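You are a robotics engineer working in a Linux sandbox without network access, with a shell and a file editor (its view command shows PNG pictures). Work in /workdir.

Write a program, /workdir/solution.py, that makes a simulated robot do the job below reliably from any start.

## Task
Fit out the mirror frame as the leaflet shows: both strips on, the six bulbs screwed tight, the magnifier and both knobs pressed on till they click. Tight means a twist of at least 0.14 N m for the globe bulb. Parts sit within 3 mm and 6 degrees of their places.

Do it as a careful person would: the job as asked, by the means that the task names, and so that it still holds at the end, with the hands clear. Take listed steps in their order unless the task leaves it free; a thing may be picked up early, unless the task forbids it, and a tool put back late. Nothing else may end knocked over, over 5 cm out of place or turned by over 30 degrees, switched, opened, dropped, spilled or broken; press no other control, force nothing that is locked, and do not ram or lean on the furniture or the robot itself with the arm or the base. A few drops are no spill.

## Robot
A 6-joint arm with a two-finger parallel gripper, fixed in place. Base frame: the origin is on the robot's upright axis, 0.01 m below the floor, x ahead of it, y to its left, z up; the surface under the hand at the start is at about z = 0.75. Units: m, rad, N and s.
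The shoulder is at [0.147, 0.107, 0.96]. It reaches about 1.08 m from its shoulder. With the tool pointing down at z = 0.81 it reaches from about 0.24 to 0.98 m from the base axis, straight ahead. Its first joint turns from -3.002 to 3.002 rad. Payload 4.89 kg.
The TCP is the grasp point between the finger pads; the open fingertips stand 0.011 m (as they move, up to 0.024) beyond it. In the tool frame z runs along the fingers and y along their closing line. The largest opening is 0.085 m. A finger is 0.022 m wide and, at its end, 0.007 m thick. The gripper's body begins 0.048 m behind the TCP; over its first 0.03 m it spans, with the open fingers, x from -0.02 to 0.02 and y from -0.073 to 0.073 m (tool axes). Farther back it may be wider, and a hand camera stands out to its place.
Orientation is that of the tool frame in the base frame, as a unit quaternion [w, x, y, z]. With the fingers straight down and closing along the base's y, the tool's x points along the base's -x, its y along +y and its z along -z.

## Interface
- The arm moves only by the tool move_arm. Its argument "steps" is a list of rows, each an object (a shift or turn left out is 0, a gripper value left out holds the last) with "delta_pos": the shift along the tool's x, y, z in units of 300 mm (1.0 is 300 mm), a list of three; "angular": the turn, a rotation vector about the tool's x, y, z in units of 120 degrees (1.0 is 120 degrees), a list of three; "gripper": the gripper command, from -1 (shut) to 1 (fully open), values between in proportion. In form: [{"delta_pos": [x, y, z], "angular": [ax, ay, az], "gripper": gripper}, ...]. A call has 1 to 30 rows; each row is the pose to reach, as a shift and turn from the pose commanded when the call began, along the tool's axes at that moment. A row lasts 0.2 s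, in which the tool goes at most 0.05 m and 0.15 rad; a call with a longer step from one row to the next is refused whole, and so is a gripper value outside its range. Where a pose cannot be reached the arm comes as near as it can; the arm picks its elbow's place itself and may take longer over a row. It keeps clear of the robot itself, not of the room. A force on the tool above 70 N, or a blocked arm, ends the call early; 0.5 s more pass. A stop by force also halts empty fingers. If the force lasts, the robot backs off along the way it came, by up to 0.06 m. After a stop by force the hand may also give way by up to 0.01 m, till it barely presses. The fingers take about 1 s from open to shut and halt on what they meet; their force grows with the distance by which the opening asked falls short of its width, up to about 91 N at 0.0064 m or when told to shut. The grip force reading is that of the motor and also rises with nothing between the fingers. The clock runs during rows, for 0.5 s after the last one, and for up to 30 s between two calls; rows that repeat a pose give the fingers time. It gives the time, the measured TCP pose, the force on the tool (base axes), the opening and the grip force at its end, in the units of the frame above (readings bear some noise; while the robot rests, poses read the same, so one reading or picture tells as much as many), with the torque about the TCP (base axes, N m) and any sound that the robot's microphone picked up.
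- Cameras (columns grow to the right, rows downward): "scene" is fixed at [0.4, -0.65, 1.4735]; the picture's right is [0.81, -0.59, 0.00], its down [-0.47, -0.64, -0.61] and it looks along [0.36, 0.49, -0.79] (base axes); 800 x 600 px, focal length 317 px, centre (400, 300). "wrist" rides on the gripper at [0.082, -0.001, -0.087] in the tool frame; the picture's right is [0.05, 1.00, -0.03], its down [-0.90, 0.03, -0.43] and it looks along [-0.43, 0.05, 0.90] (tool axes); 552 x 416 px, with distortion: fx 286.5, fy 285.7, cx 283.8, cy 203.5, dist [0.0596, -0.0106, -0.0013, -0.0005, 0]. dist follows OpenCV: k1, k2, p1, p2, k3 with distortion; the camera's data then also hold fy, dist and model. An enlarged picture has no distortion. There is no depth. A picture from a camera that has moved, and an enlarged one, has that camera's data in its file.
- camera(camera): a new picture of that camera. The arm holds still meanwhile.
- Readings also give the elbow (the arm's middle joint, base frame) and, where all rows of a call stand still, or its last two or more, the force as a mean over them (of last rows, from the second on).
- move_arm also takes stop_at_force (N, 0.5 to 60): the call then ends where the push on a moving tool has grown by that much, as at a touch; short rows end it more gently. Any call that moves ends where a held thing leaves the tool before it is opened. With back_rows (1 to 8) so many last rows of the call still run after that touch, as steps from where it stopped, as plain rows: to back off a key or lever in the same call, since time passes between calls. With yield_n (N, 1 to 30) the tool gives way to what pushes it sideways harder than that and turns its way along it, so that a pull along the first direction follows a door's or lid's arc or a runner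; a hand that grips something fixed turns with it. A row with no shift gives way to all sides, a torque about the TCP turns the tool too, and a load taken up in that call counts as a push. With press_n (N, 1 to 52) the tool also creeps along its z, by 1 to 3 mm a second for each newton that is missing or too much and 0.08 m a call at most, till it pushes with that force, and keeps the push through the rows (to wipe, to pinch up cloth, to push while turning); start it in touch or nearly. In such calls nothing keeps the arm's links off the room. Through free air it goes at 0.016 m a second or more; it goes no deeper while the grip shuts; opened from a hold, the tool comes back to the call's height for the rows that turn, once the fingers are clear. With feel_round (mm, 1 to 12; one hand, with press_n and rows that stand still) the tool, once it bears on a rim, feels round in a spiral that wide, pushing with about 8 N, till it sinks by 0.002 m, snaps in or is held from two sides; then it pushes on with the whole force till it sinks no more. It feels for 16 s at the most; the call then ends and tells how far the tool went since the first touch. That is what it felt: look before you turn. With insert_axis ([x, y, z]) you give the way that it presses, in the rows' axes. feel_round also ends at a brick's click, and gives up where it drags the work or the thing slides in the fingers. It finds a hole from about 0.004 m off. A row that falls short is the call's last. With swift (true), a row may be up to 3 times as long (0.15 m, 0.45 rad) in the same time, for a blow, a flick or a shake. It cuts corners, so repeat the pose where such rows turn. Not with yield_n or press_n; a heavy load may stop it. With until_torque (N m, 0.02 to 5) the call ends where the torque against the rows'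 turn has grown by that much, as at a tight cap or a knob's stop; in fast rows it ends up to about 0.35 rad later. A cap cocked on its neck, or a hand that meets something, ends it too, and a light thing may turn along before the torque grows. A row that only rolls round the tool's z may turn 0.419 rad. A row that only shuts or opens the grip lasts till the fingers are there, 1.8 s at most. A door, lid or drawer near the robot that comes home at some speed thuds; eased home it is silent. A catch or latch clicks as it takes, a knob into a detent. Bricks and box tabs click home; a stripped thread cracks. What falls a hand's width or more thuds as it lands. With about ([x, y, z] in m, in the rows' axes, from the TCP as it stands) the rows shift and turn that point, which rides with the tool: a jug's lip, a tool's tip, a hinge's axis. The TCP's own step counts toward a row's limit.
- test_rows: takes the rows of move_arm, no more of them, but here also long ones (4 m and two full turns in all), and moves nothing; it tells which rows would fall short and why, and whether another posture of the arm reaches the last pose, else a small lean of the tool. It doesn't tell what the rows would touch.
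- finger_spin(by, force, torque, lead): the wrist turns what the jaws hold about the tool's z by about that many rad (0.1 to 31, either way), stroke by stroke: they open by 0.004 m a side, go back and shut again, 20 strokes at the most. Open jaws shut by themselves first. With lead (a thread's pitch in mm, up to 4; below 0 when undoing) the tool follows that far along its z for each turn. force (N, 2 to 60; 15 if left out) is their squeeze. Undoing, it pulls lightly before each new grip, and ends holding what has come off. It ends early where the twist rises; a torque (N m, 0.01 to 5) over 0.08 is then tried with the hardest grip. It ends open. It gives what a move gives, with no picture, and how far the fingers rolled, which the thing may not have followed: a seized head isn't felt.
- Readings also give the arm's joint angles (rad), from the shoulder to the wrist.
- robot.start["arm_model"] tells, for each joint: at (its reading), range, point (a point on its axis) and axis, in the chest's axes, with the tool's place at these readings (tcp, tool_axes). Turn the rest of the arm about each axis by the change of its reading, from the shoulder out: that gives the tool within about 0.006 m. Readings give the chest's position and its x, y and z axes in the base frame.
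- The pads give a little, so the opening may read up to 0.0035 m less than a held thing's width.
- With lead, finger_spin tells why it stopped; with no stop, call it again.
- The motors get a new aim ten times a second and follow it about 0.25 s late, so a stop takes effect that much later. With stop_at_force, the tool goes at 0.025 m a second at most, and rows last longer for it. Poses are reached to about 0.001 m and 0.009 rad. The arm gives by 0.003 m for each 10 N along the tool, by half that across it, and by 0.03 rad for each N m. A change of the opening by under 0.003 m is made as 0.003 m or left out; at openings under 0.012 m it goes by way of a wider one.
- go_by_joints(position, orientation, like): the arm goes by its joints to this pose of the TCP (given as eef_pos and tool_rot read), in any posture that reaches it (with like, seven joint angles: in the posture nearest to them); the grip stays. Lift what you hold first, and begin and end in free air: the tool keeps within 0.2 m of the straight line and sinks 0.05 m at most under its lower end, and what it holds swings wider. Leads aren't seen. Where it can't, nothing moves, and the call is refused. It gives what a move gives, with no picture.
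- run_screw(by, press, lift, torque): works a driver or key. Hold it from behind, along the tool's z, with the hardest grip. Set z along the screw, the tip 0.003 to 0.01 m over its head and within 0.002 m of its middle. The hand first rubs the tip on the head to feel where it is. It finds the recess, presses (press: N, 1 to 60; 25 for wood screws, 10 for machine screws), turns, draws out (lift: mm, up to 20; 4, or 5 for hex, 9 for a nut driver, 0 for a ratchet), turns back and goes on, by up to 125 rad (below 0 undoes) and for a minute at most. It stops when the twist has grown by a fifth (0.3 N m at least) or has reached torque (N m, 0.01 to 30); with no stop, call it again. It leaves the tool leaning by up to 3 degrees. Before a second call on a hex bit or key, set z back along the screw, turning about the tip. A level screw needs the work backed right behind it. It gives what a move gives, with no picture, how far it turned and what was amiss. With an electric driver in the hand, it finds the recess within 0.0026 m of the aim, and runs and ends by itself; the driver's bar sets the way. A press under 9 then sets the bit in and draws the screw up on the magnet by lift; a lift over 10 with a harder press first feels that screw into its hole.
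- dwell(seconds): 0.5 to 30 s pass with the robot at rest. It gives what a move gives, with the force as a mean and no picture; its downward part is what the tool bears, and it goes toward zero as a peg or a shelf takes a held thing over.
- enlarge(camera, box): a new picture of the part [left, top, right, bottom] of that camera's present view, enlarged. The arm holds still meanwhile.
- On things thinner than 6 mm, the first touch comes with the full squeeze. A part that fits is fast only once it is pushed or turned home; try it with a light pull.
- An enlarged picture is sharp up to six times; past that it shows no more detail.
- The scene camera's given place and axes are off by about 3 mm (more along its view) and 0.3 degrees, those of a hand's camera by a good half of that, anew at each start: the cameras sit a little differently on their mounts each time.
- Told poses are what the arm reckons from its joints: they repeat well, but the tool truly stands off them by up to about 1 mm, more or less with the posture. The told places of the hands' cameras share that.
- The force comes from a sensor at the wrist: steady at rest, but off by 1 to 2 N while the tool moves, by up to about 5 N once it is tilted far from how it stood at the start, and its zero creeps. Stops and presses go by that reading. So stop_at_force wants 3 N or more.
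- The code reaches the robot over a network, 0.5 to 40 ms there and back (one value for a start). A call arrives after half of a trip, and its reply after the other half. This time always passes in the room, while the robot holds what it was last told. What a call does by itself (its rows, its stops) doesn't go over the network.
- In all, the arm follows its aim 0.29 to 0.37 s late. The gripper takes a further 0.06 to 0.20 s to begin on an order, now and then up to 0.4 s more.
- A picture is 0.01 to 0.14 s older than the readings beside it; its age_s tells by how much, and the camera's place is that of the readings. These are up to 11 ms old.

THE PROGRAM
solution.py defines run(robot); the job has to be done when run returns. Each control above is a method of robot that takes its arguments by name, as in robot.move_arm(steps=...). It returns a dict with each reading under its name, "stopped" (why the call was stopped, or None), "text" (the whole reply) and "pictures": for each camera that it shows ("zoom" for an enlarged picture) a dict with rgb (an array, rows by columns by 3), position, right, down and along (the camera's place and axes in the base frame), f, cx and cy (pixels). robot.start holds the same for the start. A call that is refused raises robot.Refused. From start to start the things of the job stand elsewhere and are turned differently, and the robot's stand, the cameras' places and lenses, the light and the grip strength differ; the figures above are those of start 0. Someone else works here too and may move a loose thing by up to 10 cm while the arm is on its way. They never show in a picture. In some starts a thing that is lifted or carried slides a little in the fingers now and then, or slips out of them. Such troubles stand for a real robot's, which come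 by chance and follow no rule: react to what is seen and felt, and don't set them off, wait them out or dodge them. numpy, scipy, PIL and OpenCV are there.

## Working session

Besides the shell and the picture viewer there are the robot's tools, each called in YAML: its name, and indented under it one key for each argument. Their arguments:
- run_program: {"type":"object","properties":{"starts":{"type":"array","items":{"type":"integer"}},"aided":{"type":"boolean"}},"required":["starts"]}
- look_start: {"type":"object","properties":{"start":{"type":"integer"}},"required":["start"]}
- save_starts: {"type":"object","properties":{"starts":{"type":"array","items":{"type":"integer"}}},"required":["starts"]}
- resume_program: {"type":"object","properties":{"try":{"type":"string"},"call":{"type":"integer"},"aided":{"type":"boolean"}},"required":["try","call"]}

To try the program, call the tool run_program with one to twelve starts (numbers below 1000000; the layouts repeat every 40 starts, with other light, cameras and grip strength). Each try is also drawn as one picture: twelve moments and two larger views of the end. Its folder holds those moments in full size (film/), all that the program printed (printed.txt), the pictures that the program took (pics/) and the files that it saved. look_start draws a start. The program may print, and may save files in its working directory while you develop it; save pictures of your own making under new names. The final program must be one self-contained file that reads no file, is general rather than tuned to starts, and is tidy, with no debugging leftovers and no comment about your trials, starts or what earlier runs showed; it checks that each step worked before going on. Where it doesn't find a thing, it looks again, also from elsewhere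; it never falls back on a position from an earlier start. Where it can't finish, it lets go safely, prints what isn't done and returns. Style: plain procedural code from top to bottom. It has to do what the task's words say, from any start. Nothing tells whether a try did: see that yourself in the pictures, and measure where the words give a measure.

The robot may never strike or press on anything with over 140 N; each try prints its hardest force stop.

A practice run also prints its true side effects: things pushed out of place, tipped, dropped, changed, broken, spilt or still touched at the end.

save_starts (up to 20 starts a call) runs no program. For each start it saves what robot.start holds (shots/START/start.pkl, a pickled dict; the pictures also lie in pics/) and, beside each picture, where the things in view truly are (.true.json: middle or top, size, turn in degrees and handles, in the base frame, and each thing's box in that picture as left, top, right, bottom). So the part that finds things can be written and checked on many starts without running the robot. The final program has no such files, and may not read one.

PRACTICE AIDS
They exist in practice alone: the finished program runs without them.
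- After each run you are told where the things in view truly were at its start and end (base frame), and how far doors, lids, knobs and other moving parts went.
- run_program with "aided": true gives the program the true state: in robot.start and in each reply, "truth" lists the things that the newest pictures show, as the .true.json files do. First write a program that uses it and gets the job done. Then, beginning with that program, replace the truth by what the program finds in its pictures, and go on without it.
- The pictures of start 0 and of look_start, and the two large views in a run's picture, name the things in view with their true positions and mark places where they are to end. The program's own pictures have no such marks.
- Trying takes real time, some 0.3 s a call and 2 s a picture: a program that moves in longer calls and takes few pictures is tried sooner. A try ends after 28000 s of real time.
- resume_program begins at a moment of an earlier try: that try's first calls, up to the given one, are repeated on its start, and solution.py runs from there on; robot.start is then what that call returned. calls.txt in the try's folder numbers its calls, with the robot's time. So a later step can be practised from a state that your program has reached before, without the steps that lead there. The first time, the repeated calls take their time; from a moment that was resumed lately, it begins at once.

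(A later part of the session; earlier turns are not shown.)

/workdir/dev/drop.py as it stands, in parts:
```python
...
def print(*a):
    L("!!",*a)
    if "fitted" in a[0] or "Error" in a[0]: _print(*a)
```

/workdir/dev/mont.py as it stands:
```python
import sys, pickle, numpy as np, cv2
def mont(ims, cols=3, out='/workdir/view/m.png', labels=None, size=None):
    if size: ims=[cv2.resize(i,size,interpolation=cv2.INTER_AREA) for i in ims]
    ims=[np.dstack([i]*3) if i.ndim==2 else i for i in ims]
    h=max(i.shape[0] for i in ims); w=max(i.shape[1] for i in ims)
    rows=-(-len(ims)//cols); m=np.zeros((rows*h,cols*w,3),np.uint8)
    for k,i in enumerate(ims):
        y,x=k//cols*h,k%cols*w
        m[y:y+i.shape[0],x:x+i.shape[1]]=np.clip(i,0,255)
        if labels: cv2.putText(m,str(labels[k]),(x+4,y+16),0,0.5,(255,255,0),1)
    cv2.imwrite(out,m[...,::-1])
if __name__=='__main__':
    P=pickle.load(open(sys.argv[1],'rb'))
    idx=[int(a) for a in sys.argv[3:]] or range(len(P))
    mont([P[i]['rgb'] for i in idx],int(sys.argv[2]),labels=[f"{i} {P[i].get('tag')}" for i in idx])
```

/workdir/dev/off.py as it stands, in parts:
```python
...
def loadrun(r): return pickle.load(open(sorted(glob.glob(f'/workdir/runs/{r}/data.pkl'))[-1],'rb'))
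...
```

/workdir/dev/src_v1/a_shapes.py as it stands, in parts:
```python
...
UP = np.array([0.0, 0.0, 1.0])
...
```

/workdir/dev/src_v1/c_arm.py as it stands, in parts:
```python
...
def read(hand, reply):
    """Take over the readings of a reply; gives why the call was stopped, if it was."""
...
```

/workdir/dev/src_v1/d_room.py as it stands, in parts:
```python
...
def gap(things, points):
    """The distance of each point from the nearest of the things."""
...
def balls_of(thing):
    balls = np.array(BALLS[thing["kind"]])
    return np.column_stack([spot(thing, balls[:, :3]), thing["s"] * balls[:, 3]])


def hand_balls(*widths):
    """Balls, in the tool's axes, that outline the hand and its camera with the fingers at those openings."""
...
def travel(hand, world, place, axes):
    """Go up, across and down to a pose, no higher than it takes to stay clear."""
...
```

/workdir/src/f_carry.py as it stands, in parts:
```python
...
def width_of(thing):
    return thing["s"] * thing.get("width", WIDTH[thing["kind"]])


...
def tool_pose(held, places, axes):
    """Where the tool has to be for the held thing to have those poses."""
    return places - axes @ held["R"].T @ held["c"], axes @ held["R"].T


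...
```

View /workdir/view/m.png

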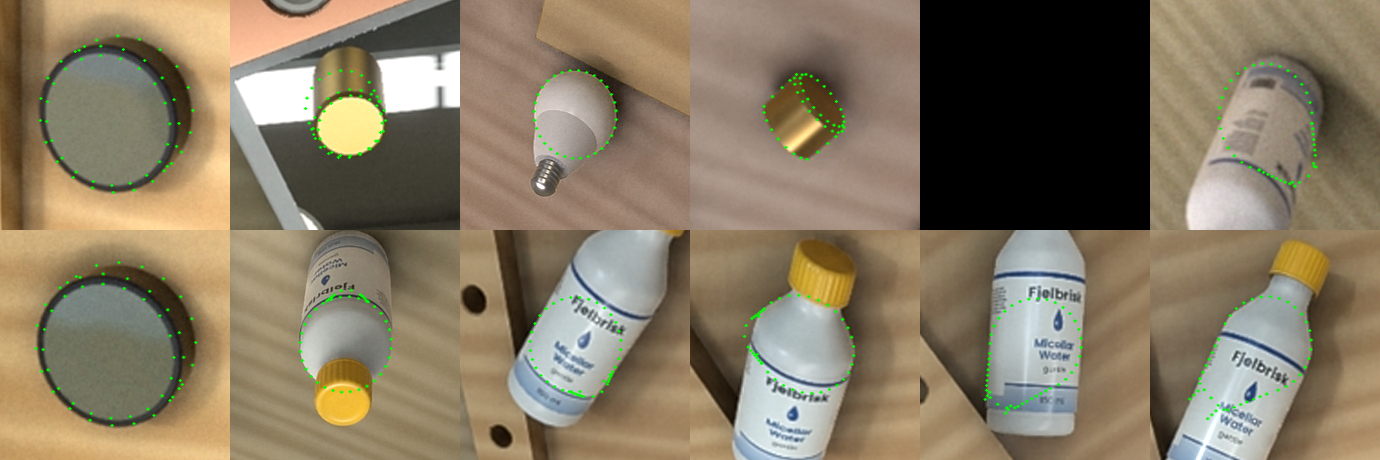

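```bash
cd /workdir && export OMP_NUM_THREADS=1 OPENBLAS_NUM_THREADS=1; for k in bu kn ma st bo; do echo -n "$k: "; for f in runs/01[469]_start*/log.txt; do sed -n 2p $f; done | grep -oE "$k\([^)]*\)" | awk '{print $3}' | tr -d ')' | sort | head -8 | tr '\n' ' '; echo; done; echo -n "seated bulbs: "; cat runs/01[469]_start*/log.txt | grep -A1 inserted | grep -oE "bu\([^)]*\)" | awk '{print $3}' | tr -d ')' | sort | head -8 | tr '\n' ' '; echo;  for k in kn ma st; do echo -n "seated $k: "; cat runs/01[469]_start*/log.txt | grep -A1 inserted | grep -oE "$k\([^)]*\)" | awk '{print $3}' | tr -d ')' | sort | head -8 | tr '\n' ' '; echo; done
echo -n "frame insp: "; cat runs/01[469]_start*/log.txt | grep inspect | grep -v "d \[0. 0. 0.\]" | sed -E 's/.*frame d \[[^]]*\] [-0-9.]+ ([0-9.]+).*/\1/' | sort | head -14 | tr '\n' ' '; echo; echo -n "frame hover: "; ls runs/01[469]_start*/log.txt | grep -v -E "019_start(1|8)/" | xargs cat | grep "   frame d" | awk '{print $NF}' | sort | head -14 | tr '\n' ' '; echo
python3 - <<'E'
exec(open('dev/off.py').read())
d=loadrun('019_start1')
for i in range(257,263):
    print(i,d['pics'][i]['call'],d['pics'][i]['hand']['c'],[(q['centre'],q['yaw']) for q in d['pics'][i]['truth'] if 'frame' in q['name']])
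e=[e for e in d['ev'] if e[0]=='pick' and e[2]==786][0]; w=e[4]; plan=e[5][0]
place,axes=tool_pose(plan['held'],plan['thing']['c'],plan['axes']); b=hand_balls(width_of(plan['held'])+.02)
B=[dict(t,c=t['c']+.01*UP) for t in w['things'] if 'fitted' in t and t['kind']=='bulb']
print('at grasp',(gap(B,place+b[:,:3]@axes.T)-b[:,3]).min())
e=[e for e in d['ev'] if e[0]=='insert' and e[2]>786][0]; h,w=e[3],e[4]; h2=d['pics'][261]['hand']
def follow(hand,P,A):
    b=np.vstack([hand_balls(h['width']),balls_of(h['held'])]); Q=P[:,None]+b[:,:3]@A.transpose(0,2,1)
    print((gap(B,Q)-b[:,3]).min(1)*1000,(gap([w['frame']]+w['things'],Q)-b[:,3]).min(1)*1000,P[:,2],sep='\n')
move=lambda *a:0
np.set_printoptions(precision=2); travel(h,w,h2['c'],h2['R'])
E
```

```text
bu: 0.67 0.74 0.76 0.76 0.77 0.77 0.77 0.77 
kn: 0.59 0.59 0.67 0.69 0.69 0.69 0.70 0.70 
ma: 0.48 0.52 0.54 0.57 0.58 0.58 0.58 0.61 
st: 0.87 0.87 0.88 0.88 0.89 0.89 0.89 0.89 
bo: 0.46 0.49 0.50 0.51 0.53 0.53 0.53 0.53 
seated bulbs: 0.60 0.67 0.67 0.68 0.68 0.69 0.69 0.70 
seated kn: 0.63 0.64 0.66 0.67 0.67 0.68 0.68 0.69 
seated ma: 0.64 0.64 0.64 0.65 0.65 0.69 0.70 0.71 
seated st: 0.72 0.73 0.76 0.76 0.76 0.77 0.77 0.77 
frame insp: 0.53 0.54 0.56 0.62 0.78 0.78 0.79 0.79 0.80 0.80 0.81 0.81 0.81 0.82 
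frame hover: 0.52 0.55 0.56 0.58 0.59 0.60 0.61 0.61 0.61 0.62 0.62 0.63 0.64 0.65 
257 782 [0.694 0.022 1.009] [([0.635, 0.101, 0.757], -171.0)]
258 784 [0.666 0.204 1.011] [([0.635, 0.101, 0.757], -171.0)]
259 786 [0.78  0.131 1.01 ] [([0.635, 0.101, 0.757], -171.0)]
260 789 [0.646 0.122 0.852] [([0.635, 0.101, 0.757], -171.0)]
261 798 [0.519 0.074 0.861] [([0.647, 0.1, 0.757], -172.0)]
262 799 [0.519 0.074 0.861] [([0.647, 0.1, 0.757], -172.0)]
at grasp 0.03385013154454589
[15.46 31.17 31.94 33.36 35.5  38.34 41.88 46.49 51.27 56.53 62.76 68.74 75.59 82.63 86.81 89.56 89.81 85.48 78.09 71.85 66.17 60.69 56.02 52.47 49.41 47.17 45.69 44.88
 44.65 44.85 45.38 46.12 46.95 47.73 48.52 49.18 49.69 39.03]
[24.71 40.6  41.04 42.05 43.69 45.98 48.94 52.91 57.13 61.85 67.55 73.09 79.51 77.66 75.72 74.21 73.34 73.13 73.65 74.82 69.51 64.13 59.55 56.07 53.05 50.82 49.33 48.48
 48.17 48.29 48.73 49.37 50.11 50.82 51.54 52.16 52.65 25.98]
[0.87 0.89 0.89 0.89 0.89 0.89 0.89 0.89 0.89 0.89 0.89 0.89 0.89 0.89 0.89 0.89 0.89 0.89 0.89 0.89 0.89 0.89 0.89 0.89 0.89 0.89 0.89 0.89 0.89 0.89 0.89 0.89 0.89
 0.89 0.89 0.89 0.89 0.86]
```

```bash
cd /workdir && ls && wc -l src/*.py && cat dev/build.sh && cat src/a_shapes.py
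```

```text
dev
pics
runs
shots
solution.py
src
start0
view
  177 src/a_shapes.py
  338 src/b_vision.py
  119 src/c_arm.py
  103 src/d_room.py
  159 src/e_look.py
  198 src/f_carry.py
  214 src/g_job.py
 1308 total
cd /workdir; if [ "$1" = final ]; then cat src/*.py > solution.py; else cat src/*.py dev/log.py $1 > solution.py; fi
"""Fit out the mirror frame in the leaflet's order: strips, magnifier, knobs, bulbs.

Every thing is a dict with its kind, its place c, its axes R (z is up once it is fitted) and
its scale s. Things are found by matching their edges in several pictures of the hand camera.
Lengths are in metres, and the sizes of the kit are given for a scale of 1.
"""
import itertools

import cv2
import numpy as np
from scipy.spatial.transform import Rotation

UP = np.array([0.0, 0.0, 1.0])
DOWN = np.diag([-1.0, 1.0, -1.0])  # the tool's axes with the fingers straight down

# The frame's origin is the middle of its top face; so are those of a strip and of a board's plate.
FRAME_THICKNESS = 0.025
SOCKETS = np.array([[x, y, 0.0106] for x in (-0.12, 0.12) for y in (-0.078, 0.0, 0.078)])
PINS = np.array([[-0.06, -0.088, 0.012], [0.06, -0.088, 0.012]])
RECESS = np.array([0.0, -0.088, -0.0014])
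STRIP_HOLES = np.array([[x, 0.0, 0.0] for x in (-0.078, 0.0, 0.078)])
BOARD_HOLES = np.array([[0.072, y, 0.019] for y in (-0.08, 0.0, 0.08)])
LEAFLET_SLOPE = 1.133  # its origin is the middle of its foot
# A bulb's origin is the middle of its globe; knobs and the magnifier have theirs at half height.
GLOBE = 0.0225
BULB_LENGTH = 0.0525  # from the middle of the globe to the tip of the cap
HALF_HEIGHT = 0.0085
WIDTH = {"strip": 0.042, "magnifier": 0.052, "knob": 0.026, "bulb": 2 * GLOBE}
COUNT = {"strip": 2, "magnifier": 1, "knob": 2, "bulb": 6, "board": 2}

# Rims of the round parts: radius, height, and the (outward, upward) normals of the two faces.
RIMS = {
    "knob": [(0.0115, 0.0085, (0, 1), (0.7, 0.7)), (0.013, 0.007, (0.7, 0.7), (1, 0)),
             (0.013, -0.0085, (1, 0), (0, -1)), (0.0032, -0.0075, (0, -1), (0, -1))],
    "magnifier": [(0.023, 0.0085, (0, 1), (0, 1)), (0.026, 0.0077, (0.7, 0.7), (1, 0)),
                  (0.026, -0.0077, (1, 0), (0, -1))],
    "bulb": [(0.0102, -0.036, (0.94, -0.35), (0, -1))],
}
# Points of their smooth flanks: radius, height, and the outward and upward parts of the normal.
FLANKS = {
    "knob": [(0.013, z, 1, 0) for z in (-0.005, 0.0, 0.004)],
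    "magnifier": [(0.026, z, 1, 0) for z in (-0.004, 0.004)],
    "bulb": [(0.0102 + 0.372 * h, h - 0.036, 0.937, -0.349) for h in np.linspace(0.001, 0.021, 7)]
    + [(0.0068, z, 1, 0) for z in (-0.040, -0.043, -0.046)],
}
# The ring by which each kind is first noticed: radius, blur, heights over the table, how many to try.
RINGS = {"strip": (0.0126, 0.001, np.arange(0.008, 0.052, 0.004), 16),
         "magnifier": (0.0255, 0.0018, np.arange(0.014, 0.056, 0.004), 12),
         "knob": (0.0128, 0.0018, np.arange(0.010, 0.056, 0.004), 30),
         "bulb": (0.0235, 0.002, np.arange(0.020, 0.092, 0.006), 21),
         "board": (0.0073, 0.001, np.array([0.025]), 16)}
# Pale and yellow, as weights of a picture's brightness, warmth and redness.
HUES = {"bulb": (0.0, -1.0, 0.0), "magnifier": (0.0, -1.0, 0.0), "knob": (0.0, 1.0, -1.5)}


class Trouble(Exception):
    """A step did not work."""


# ---------------------------------------------------------------- geometry

def unit(v):
    return v / (np.linalg.norm(v, axis=-1, keepdims=True) + 1e-12)


def turn(vector):
    return Rotation.from_rotvec(vector).as_matrix()


def turn_z(angle):
    return turn(np.multiply.outer(angle, UP))


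def turn_of(matrix):
    return Rotation.from_matrix(matrix).as_rotvec()


def tilt_of(thing):
    return np.arccos(np.clip(thing["R"][2, 2], -1, 1))


def distance(a, b):
    return np.linalg.norm(np.subtract(a, b), axis=-1)


def spot(thing, point):
    """A point of a thing in the base frame."""
    return thing["c"] + thing["s"] * np.asarray(point) @ thing["R"].T


def relative(base, thing):
    """A thing with its pose in the axes of another."""
    return dict(thing, c=(thing["c"] - base["c"]) @ base["R"], R=base["R"].T @ thing["R"])


def carried(base, thing):
    """A thing whose pose is given in the axes of another, back in the base frame."""
    return dict(thing, c=base["c"] + base["R"] @ thing["c"], R=base["R"] @ thing["R"])


def circle_edge(centre, radius, count=16):
    """Rows of a point, its tangent and the side from which it is seen."""
    angle = (np.arange(count) + 0.5) * 2 * np.pi / count
    out = np.stack([np.cos(angle), np.sin(angle), 0 * angle], 1)
    return np.hstack([centre + radius * out, np.cross(UP, out), 0 * out + UP])


def polygon_edge(corners, counts, far_side_only=False):
    """The same for a polygon that runs anticlockwise."""
    rows = []
    for a, b, count in zip(np.array(corners), np.roll(corners, -1, 0), itertools.cycle(counts)):
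        points = a + np.outer((np.arange(count) + 0.5) / count, b - a)
        tangent = 0 * points + unit(b - a)
        rows.append(np.hstack([points, tangent, np.cross(UP, tangent) if far_side_only else 0 * points + UP]))
    return np.vstack(rows)


def rectangle(x0, x1, y0, y1, z):
    return [[x0, y0, z], [x1, y0, z], [x1, y1, z], [x0, y1, z]]


FLAT_EDGES = {
    "frame": np.vstack([circle_edge(c, 0.0071) for c in SOCKETS]
                       + [circle_edge(RECESS, 0.0264, 32),
                          polygon_edge(rectangle(-0.0898, 0.0898, -0.0518, 0.1147, 0.0008), [20]),
                          polygon_edge(rectangle(-0.15, 0.15, -0.125, 0.125, 0.0), [20], True)]),
    "strip": np.vstack([circle_edge(c, 0.0126) for c in STRIP_HOLES]
                       + [polygon_edge(rectangle(-0.112, 0.112, -0.021, 0.021, 0.0), [18, 5])]),
    "board": np.vstack([circle_edge(c, 0.0073, 10) for c in BOARD_HOLES]
                       + [polygon_edge(rectangle(0.055, 0.089, -0.12, 0.12, 0.019), [3, 14]),
                          polygon_edge(rectangle(-0.105, 0.105, -0.13, 0.13, 0.0), [12])]),
    "leaflet": polygon_edge(rectangle(-0.21, 0.21, 0.0, 0.29, 0.0), [16, 14]),
}


def behind_ball(points, eye, height, radius):
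    """Which points a ball on the z axis hides from the eye."""
    offset = points - height * UP
    along = (offset * unit(points - eye)).sum(-1)
    return (along > 0.002) & ((offset ** 2).sum(-1) - along ** 2 < radius ** 2)


def globe_outline(eye):
    ray, ratio = unit(eye), GLOBE / np.linalg.norm(eye, axis=-1, keepdims=True)
    across = unit(np.cross(ray, [0.6, 0.0, -0.8]))
    angle = np.arange(32)[:, None] * np.pi / 16
    radial = np.cos(angle) * across + np.sin(angle) * np.cross(ray, across)
    points = GLOBE * (ratio * ray + np.sqrt(1 - ratio ** 2) * radial)
    return points, np.cross(ray, radial), points[..., 2] > -0.011


def outline(kind, eye):
    """Edge points, tangents and visibility in a thing's own axes, for each place of the eye."""
    eye = eye[:, None]
    if kind == "globe":
        return globe_outline(eye)
    if kind in FLAT_EDGES:
        points, tangents, side = np.split(FLAT_EDGES[kind][None], 3, axis=2)
        return points, tangents, ((eye - points) * side).sum(-1) > 0
    pieces = [globe_outline(eye)] if kind == "bulb" else []
    for radius, height, *normals in RIMS[kind]:
        points, tangents, _ = np.split(circle_edge(height * UP, radius, 12 if kind == "bulb" else 20), 3, axis=1)
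        faces = [out * np.cross(tangents, UP) + up * UP for out, up in normals]
        seen = np.maximum(*[((eye - points) * face).sum(-1) for face in faces]) > 0
        pieces.append((points + 0 * eye, tangents + 0 * eye, seen))
    radius, height, out, up = np.array(FLANKS[kind]).T[..., None]
    level = eye * [1, 1, 0]
    cosine = (radius - up * (eye[..., 2:] - height) / out) / (np.linalg.norm(level, axis=-1, keepdims=True) + 1e-9)
    for sign in (-1, 1):
        radial = unit(cosine * level + sign * np.sqrt(np.maximum(1 - cosine ** 2, 0)) * np.cross(UP, level))
        pieces.append((radius * radial + height * UP, out * UP - up * radial, (abs(cosine) < 0.8)[..., 0]))
    points, tangents, seen = (np.concatenate(piece, axis=1) for piece in zip(*pieces))
    if kind == "bulb":
        seen &= ~behind_ball(points, eye, 0.0, GLOBE) & ~behind_ball(points, eye, -0.026, 0.0125)
    return points, tangents, seen
```

```bash
cd /workdir && cat src/b_vision.py
```

```text
# ---------------------------------------------------------------- pictures

GRAIN = 2048  # the layers of a view are kept as whole numbers, this many to the unit


def tones(rgb):
    """Brightness, warmth (red over blue) and redness (red over green), all as logarithms."""
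    log = np.log(cv2.GaussianBlur(rgb.astype(np.float32), (0, 0), 0.8) + 12)
    colour = np.dstack([2 * (log[..., 0] - log[..., 2]), 3 * (log[..., 0] - log[..., 1])])
    return np.dstack([log.mean(2), cv2.GaussianBlur(colour, (0, 0), 0.9)])


def edge_field(image):
    """Cosine and sine of twice the direction across each edge, fading where there is no edge."""
    dx, dy = (cv2.Sobel(image, cv2.CV_32F, *order, scale=1 / 8) for order in ((1, 0), (0, 1)))
    strength = (dx * dx + dy * dy).sum(2) + 0.035 ** 2
    return np.dstack([(dx * dx - dy * dy).sum(2) / strength, 2 * (dx * dy).sum(2) / strength])


def packed(layer):
    return np.round(layer * GRAIN).astype(np.int16)


def make_view(picture, span):
    """Prepare an undistorted picture of things about span away."""
    image, shrink = tones(picture["rgb"]), min(1.0, span / picture["f"] / 0.0008)
    small = cv2.resize(image, None, fx=shrink, fy=shrink, interpolation=cv2.INTER_AREA)
    return {"eye": np.array(picture["position"], float), "f": picture["f"], "shrink": shrink,
            "axes": np.array([picture["right"], picture["down"], picture["along"]], float).T,
            "centre": np.array([picture["cx"], picture["cy"]]) - 0.5,
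            "image": packed(image), "small": packed(small), "usual": np.median(small[::4, ::4], axis=(0, 1)),
            "edges": packed(cv2.GaussianBlur(edge_field(small), (0, 0), 1.0)),
            "clear": packed(np.pad(np.ones(np.subtract(image.shape[:2], 6)), 3))}


def project(view, points):
    """Pixels and depths of points of the base frame."""
    q = (points - view["eye"]) @ view["axes"]
    depth = np.maximum(q[..., 2:], 1e-3)
    return view["f"] * q[..., :2] / depth + view["centre"], depth[..., 0]


def sample(view, layer, pixels):
    """Values of one of a view's layers at a list or grid of pixels."""
    if layer in ("small", "edges"):
        pixels = (pixels + 0.5) * view["shrink"] - 0.5
    grid = np.clip(pixels, -9, 9999).reshape(-1, pixels.shape[-2], 2).astype(np.float32)
    border = cv2.BORDER_CONSTANT if layer == "clear" else cv2.BORDER_REPLICATE
    values = cv2.remap(view[layer], grid, None, cv2.INTER_LINEAR, borderMode=border)
    return values.reshape(pixels.shape[:-1] + view[layer].shape[2:]) / np.float32(GRAIN)


def hide(view, points):
    """Leave the part of a view that a convex body covers out of all matching."""
    pixels = np.clip(project(view, points)[0], -20000, 20000).astype(np.int32)
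    cv2.fillConvexPoly(view["clear"], cv2.convexHull(pixels), 0.0)


def views_of(views, point, radius=0.03, most=6):
    """The views that show the surroundings of a point best, one for each place of the camera."""
    around = point + radius * np.array([[0, 0, 0], [1, 0, 0], [-1, 0, 0], [0, 1, 0], [0, -1, 0]])
    worth = [sample(v, "clear", project(v, around)[0]).mean() ** 3 * v["f"] / distance(v["eye"], point) ** 3
             for v in views]
    chosen = []
    for i in np.argsort(worth)[::-1]:
        if worth[i] > 0.05 * max(worth) and all(distance(views[i]["eye"], v["eye"]) > 0.01 for v in chosen):
            chosen.append(views[i])
    return chosen[:most]


def level_grid(centre, half, height, step):
    """A grid of points on a level plane; rows go along y and columns along x."""
    x, y = (np.arange(c - h, c + h, step) for c, h in zip(centre, half))
    return np.dstack([*np.meshgrid(x, y), np.full((len(y), len(x)), height)])


# ---------------------------------------------------------------- matching edges

def match(kind, places, axes, scales, views):
    """How well the edges of each of many poses agree with the views, from 0 to 1."""
    scales = np.broadcast_to(scales, len(places))[:, None]
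    total, count = np.zeros(len(places)), np.full(len(places), 20.0)
    for view in views:
        points, tangents, seen = outline(kind, np.einsum("kji,kj->ki", axes, view["eye"] - places) / scales)
        to_camera = axes.transpose(0, 2, 1) @ view["axes"]
        q = scales[..., None] * (points @ to_camera) + ((places - view["eye"]) @ view["axes"])[:, None]
        t = tangents @ to_camera
        pixels = view["f"] * q[..., :2] / np.maximum(q[..., 2:], 1e-3) + view["centre"]
        dx, dy = (t[..., i] * q[..., 2] - q[..., i] * t[..., 2] for i in (0, 1))
        field, weight = sample(view, "edges", pixels), sample(view, "clear", pixels) * seen
        agree = (field[..., 0] * (dy * dy - dx * dx) - 2 * field[..., 1] * dx * dy) / (dx * dx + dy * dy + 1e-12)
        total += (agree * weight).sum(1)
        count += weight.sum(1)
    return total / count


def best_pose(kind, places, axes, scale, views, shift, swing):
    """Take the best of many poses and improve them by ever smaller random steps."""
    random = np.random.default_rng(0)
    scores = match(kind, places, axes, scale, views)
    for size in (1.0, 0.7, 0.45, 0.25):
        best = np.argsort(-scores)[np.arange(160) % int(16 * size)]
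        step = size * random.normal(size=(2, len(best), 3)) * (np.arange(len(best)) >= 4)[:, None]
        places, axes = places[best] + step[0] * shift, turn(step[1] * swing) @ axes[best]
        scores = match(kind, places, axes, scale, views)
    best = scores.argmax()
    return {"kind": kind, "c": places[best], "R": axes[best], "s": scale, "score": scores[best]}


def edges_of(thing, view):
    """A thing's edge points, tangents and visibility in the base frame."""
    eye = (view["eye"] - thing["c"]) @ thing["R"] / thing["s"]
    points, tangents, seen = outline(thing["kind"], eye[None])
    return spot(thing, points[0]), tangents[0] @ thing["R"].T, seen[0]


def nearest_edges(view, points, tangents, seen, reach):
    """For each edge point: the picture's edge near it, the normal, a weight, and a pixel's size."""
    pixels, depth = project(view, points)
    normals = unit(project(view, points + 1e-4 * tangents)[0] - pixels)[:, ::-1] * [1, -1]
    size = depth / view["f"]
    seen = seen & (sample(view, "clear", pixels) > 0.99)
    reach = np.clip(reach / size, 1.5, 50)[:, None]
    most = int(reach[seen].max(initial=1)) + 3
    steps = np.arange(-most, most + 1)
    profile = sample(view, "image", pixels[:, None] + steps[:, None] * normals[:, None])
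    slope, steps = np.linalg.norm(profile[:, 2:] - profile[:, :-2], axis=2), steps[2:-2]
    before, here, after = slope[:, :-2], slope[:, 1:-1], slope[:, 2:]
    peak = (here >= before) & (here > after) & (abs(steps) <= reach + 0.5)
    pick = np.arange(len(points)), (peak * here / (here + 0.15) * np.exp(-0.7 * (steps / reach) ** 2)).argmax(1)
    before, here, after, peak = before[pick], here[pick], after[pick], peak[pick]
    offset = steps[pick[1]] + peak * 0.5 * (before - after) / np.minimum(before - 2 * here + after, -1e-6)
    weight = seen * peak * here ** 2 / (here ** 2 + 0.06 ** 2)
    return pixels + offset[:, None] * normals, normals * size[:, None], weight, size, seen


def fit(model, slack, views, reaches):
    """Adjust the numbers of model(numbers, view), from zero on, till its edges lie on the views'.

    Gives the numbers and the share of the edge points that the views bear out.
    """
    slack = np.asarray(slack, float)
    numbers, share = np.zeros(len(slack)), 0.0
    for reach in reaches if views else ():
        found = [nearest_edges(view, *model(numbers, view), reach) for view in views]
        targets, normals, weight, size, seen = (np.concatenate(column) for column in zip(*found))
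        trials = numbers + np.vstack([0 * numbers, 1e-6 * np.eye(len(slack))])
        pixels = np.array([np.concatenate([project(v, model(x, v)[0])[0] for v in views]) for x in trials])
        misses = ((pixels - targets) * normals).sum(2)
        miss, slopes = misses[0], (misses[1:] - misses[0]).T / 1e-6
        noise, step = np.hypot(0.0002, 0.5 * size), 0 * numbers
        for _ in range(6):
            trust = weight / (2 * noise * (1 + ((miss + slopes @ step) / np.maximum(noise, reach / 3)) ** 2)) ** 2
            step = -np.linalg.solve(slopes.T @ (slopes * trust[:, None]) + np.diag(slack ** -2),
                                    slopes.T @ (trust * miss) + numbers / slack ** 2)
        numbers = numbers + step
        share = (weight * np.exp(-0.5 * ((miss + slopes @ step) / (2 * noise)) ** 2)).sum() / (seen.sum() + 5)
    return numbers, share


def shifted(thing, numbers):
    return dict(thing, c=thing["c"] + numbers[:3], R=turn(numbers[3:6]) @ thing["R"])


def refine(thing, views, slack=(0.005, 0.005, 0.005, 0.2, 0.2, 0.2), reaches=(0.002, 0.0012, 0.0007, 0.0007)):
    """A thing with its pose fitted to the views."""
    numbers, share = fit(lambda x, view: edges_of(shifted(thing, x), view), slack, views, reaches)
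    return dict(shifted(thing, numbers), share=share)


# ---------------------------------------------------------------- finding things

def ring_seeds(views, centre, half, heights, radius, spread, most, hue=(0, 0, 0)):
    """Points at which several views agree on a ring of about that radius, with more of a hue inside."""
    step, reach = 0.00125, int((radius + 3 * spread) / 0.00125) + 1
    grid = level_grid(centre, half, np.mean(heights), step)
    x, y = np.meshgrid(*[np.arange(-reach, reach + 1) * step] * 2)
    ring = np.exp(-0.5 * ((np.hypot(x, y) - radius) / spread) ** 2)
    kernels = [(ring / ring.sum() * wave(2 * np.arctan2(y, x))).astype(np.float32) for wave in (np.cos, np.sin)]
    inside = np.hypot(x, y) < radius
    disc = (inside / inside.sum() - ~inside / (~inside).sum()).astype(np.float32)
    votes = np.zeros((len(heights),) + grid.shape[:2] + (2,), np.float32)
    for view in views:
        pixels = project(view, grid)[0]
        weight = sample(view, "clear", pixels) * unit(view["eye"] - grid)[..., 2].astype(np.float32) ** 6
        from_above = sample(view, "small", pixels)
        field = edge_field(from_above)
        vote = sum(cv2.filter2D(field[..., i], -1, kernels[i]) for i in (0, 1))
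        vote += 0.5 * np.tanh(3 * cv2.filter2D(from_above @ np.float32(hue), -1, disc))
        layers, foot = np.dstack([vote * weight, weight]), (view["eye"] - grid[0, 0])[:2] / step
        for total, height in zip(votes, heights):
            k = (view["eye"][2] - height) / (view["eye"][2] - grid[0, 0, 2])
            total += cv2.warpAffine(layers, np.column_stack([k * np.eye(2), (1 - k) * foot]), grid.shape[1::-1])
    votes = votes[..., 0] / (votes[..., 1] + 0.5)
    best, level, seeds = votes.max(0), votes.argmax(0), []
    for _ in range(most):
        row, column = np.unravel_index(best.argmax(), best.shape)
        seeds.append([*grid[row, column, :2], heights[level[row, column]]])
        cv2.circle(best, (int(column), int(row)), int(radius / step), -1.0, -1)
    return np.array(seeds)


def find_frame(views, centre, half):
    """The frame, from pairs of rings that could be two of its sockets."""
    seeds = ring_seeds(views, centre, half, np.arange(0.745, 0.82, 0.004), 0.0071, 0.001, 24)
    poses = []
    for (a, b), (m, n) in itertools.product(itertools.combinations(seeds, 2), itertools.permutations(SOCKETS, 2)):
        scale = distance(a, b) / distance(m, n)
        if 0.88 < scale < 1.12 and distance(m, n) > 0.1 and abs(a[2] - b[2]) < 0.009:
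            axes = turn_z(np.arctan2(*(b - a)[1::-1]) - np.arctan2(*(n - m)[1::-1]))
            poses.append(((a + b - scale * axes @ (m + n)) / 2, axes, scale))
    if not poses:
        return None
    place, axes, scale = poses[match("frame", *map(np.array, zip(*poses)), views).argmax()]
    frame = {"kind": "frame", "c": place, "R": axes, "s": scale}
    numbers, share = fit(lambda x, view: edges_of(dict(shifted(frame, x), s=scale + x[6]), view),
                         [0.01, 0.01, 0.01, 1e-5, 1e-5, 0.05, 0.03], views, (0.004, 0.003, 0.002, 0.002))
    return dict(shifted(frame, numbers), s=scale + numbers[6], share=share) if share > 0.6 else None


def find_leaflet(views, world):
    """The leaflet, which stands behind the frame: first the line of its foot, then its place along that."""
    behind, yaw = (grid.ravel() for grid in np.meshgrid(np.arange(0.1, 0.4, 0.002), np.arange(-0.6, 0.6, 0.015)))
    middle = np.append(world["frame"]["c"][:2], world["table"])
    views = views_of(views, middle + [0.28, 0.0, 0.12], 0.12)
    places, axes = middle + np.outer(behind, [1, 0, 0]), turn_z(yaw - np.pi / 2) @ turn([LEAFLET_SLOPE, 0, 0])
    best = np.repeat(np.argsort(-match("leaflet", places, axes, 1.0, views))[:40], 200)
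    places = places[best] + axes[best, :, 0] * np.tile(np.linspace(-0.25, 0.25, 200), 40)[:, None]
    return best_pose("leaflet", places, axes[best], 1.0, views, [0.002, 0.002, 0.0], [0.0, 0.0, 0.01])


def stands_in_hole(globe, world):
    """Whether a globe is where only that of a standing bulb can be."""
    frame = world["frame"]
    local = (globe - frame["c"]) @ frame["R"] / frame["s"]
    if abs(local[0]) < 0.16 and abs(local[1]) < 0.135:
        return local[2] > 0.041
    return local[2] + FRAME_THICKNESS > 0.054


def rough_poses(kind, seed, world, views):
    """For each way in which a thing of that kind may lie, the best pose that shows a ring at the seed."""
    random, scale, shift = np.random.default_rng(0), world["frame"]["s"], [0.0015, 0.0015, 0.003]
    if kind in ("strip", "board"):
        axes = turn_z(np.arange(0, np.pi if kind == "strip" else 2 * np.pi, 0.03))
        places = np.vstack([seed - scale * axes @ hole for hole in (STRIP_HOLES if kind == "strip" else BOARD_HOLES)])
        steps = (shift, [0.08, 0.08, 0.015]) if kind == "strip" else ([0.001, 0.001, 0.0], [0.0, 0.0, 0.01])
        return [best_pose(kind, places, np.vstack([axes] * 3), scale, views, *steps)]
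    places = seed + random.normal(size=(540, 3)) * [0.002, 0.002, 0.005] * (1.5 if kind == "bulb" else 1.0)
    headings = turn_z(np.arange(540) * 2 * np.pi / 540)
    if kind == "bulb":
        globe = best_pose("globe", places, turn_z(np.zeros(540)), scale, views, [0.001, 0.001, 0.002], 0.0)
        if stands_in_hole(globe["c"], world):
            return [dict(globe, kind=kind)]
        places, ways = 0 * places + globe["c"], [np.linspace(0.96, 2.08, 9)]
    else:
        ways = [[0, 0, 0.2, 0.2, 0.45, 0.7]] + ([[1.57], [3.14, 2.94, 2.74]] if kind == "knob" else [])
    found = [best_pose(kind, places, headings @ turn(np.outer(np.resize(tilts, 540), [1, 0, 0])), scale, views, shift, 0.15)
             for tilts in ways]
    return found + [dict(thing, R=thing["R"] @ DOWN) for thing in found if kind == "knob"]


def thing_at(kind, seed, world, views):
    """The best pose for a thing of that kind at a seed."""
    found = []
    for thing in rough_poses(kind, seed, world, views):
        slack = [0.003, 0.003, 0.001, 1e-5, 1e-5, 0.03] if kind == "board" else [0.005] * 3 + [0.2] * 3
        if kind == "bulb" and tilt_of(thing) < 0.01:
            slack = [0.005] * 6
        found.append(refine(thing, views, slack) if thing["score"] > 0.2 else dict(thing, share=0.0))
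    return max(found, key=lambda thing: thing["share"])


def tint_of(thing, views):
    """How much more of its kind's hue a thing has than the views have on the whole."""
    inner = thing["c"] + 0.28 * WIDTH[thing["kind"]] * circle_edge(0, 1.0, 12)[:, :3]
    tints = [np.median(sample(v, "small", project(v, inner)[0]), axis=0) - v["usual"] for v in views]
    return np.percentile(np.dot(tints, HUES[thing["kind"]]), 60)


def merit_of(thing, views):
    """Above zero where the views bear a thing out."""
    kind = thing["kind"]
    thing["tint"] = tint_of(thing, views) if kind in HUES else 0.0
    bonus = {"knob": 0.4, "bulb": 0.1}.get(kind, 0.0) * np.clip(thing["tint"], -0.5, 0.6)
    return thing["share"] + bonus - {"strip": 0.55, "board": 0.35, "magnifier": 0.45, "knob": 0.58, "bulb": 0.52}[kind]


def candidates(kind, world, views, centre, half, known):
    """Fitted poses of one kind in a region: at its rings, and at the things known there."""
    scale, (radius, spread, heights, most) = world["frame"]["s"], RINGS[kind]
    seeds = list(ring_seeds(views, centre, half, world["table"] + scale * heights, scale * radius, spread,
                            most if max(half) > 0.3 else most // 3, HUES.get(kind, (0, 0, 0))))
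    if kind == "board":
        seeds += [np.append(t["c"][:2], seeds[0][2]) for t in things_of(world, "bulb") if tilt_of(t) < 0.3]
    found = []
    for seed in seeds + [thing["c"] for thing in known if thing["kind"] == kind]:
        near = views_of(views, seed, 0.08 if kind in FLAT_EDGES else 0.03)
        if len(near) > 1:
            thing = thing_at(kind, seed, world, near)
            found.append(dict(thing, merit=merit_of(thing, near)))
    return found


def things_of(world, kind):
    return [thing for thing in world["things"] if thing["kind"] == kind]


def forget(world, thing):
    world["things"] = [other for other in world["things"] if other is not thing]


def overlap(thing, other):
    if thing["kind"] == other["kind"]:
        return gap([other], thing["c"]) < 0.006
    return thing["kind"] in RIMS and other["kind"] in RIMS and distance(thing["c"], other["c"]) < 0.022


def find_things(world, kinds, views, centre, half):
    """Find the loose things of those kinds in a region afresh, as many as the kit has."""
    known, found = [], []
    for thing in world["things"]:
        near = views_of(views, thing["c"])
        if thing["kind"] in kinds and "fitted" not in thing and len(near) > 1 and all(abs(thing["c"] - centre)[:2] < half):
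            forget(world, thing)
            known.append(thing)
            if thing["kind"] in FLAT_EDGES:
                thing = refine(thing, near)
                found.append(dict(thing, merit=merit_of(thing, near)))
    for kind in kinds:
        if len(things_of(world, kind)) < COUNT[kind]:
            found += candidates(kind, world, views, centre, half, known)
    for thing in sorted(found, key=lambda thing: -thing["merit"]):
        if thing["merit"] > 0 and len(things_of(world, thing["kind"])) < COUNT[thing["kind"]]:
            if not any(overlap(thing, other) for other in world["things"]):
                world["things"].append(thing)
```

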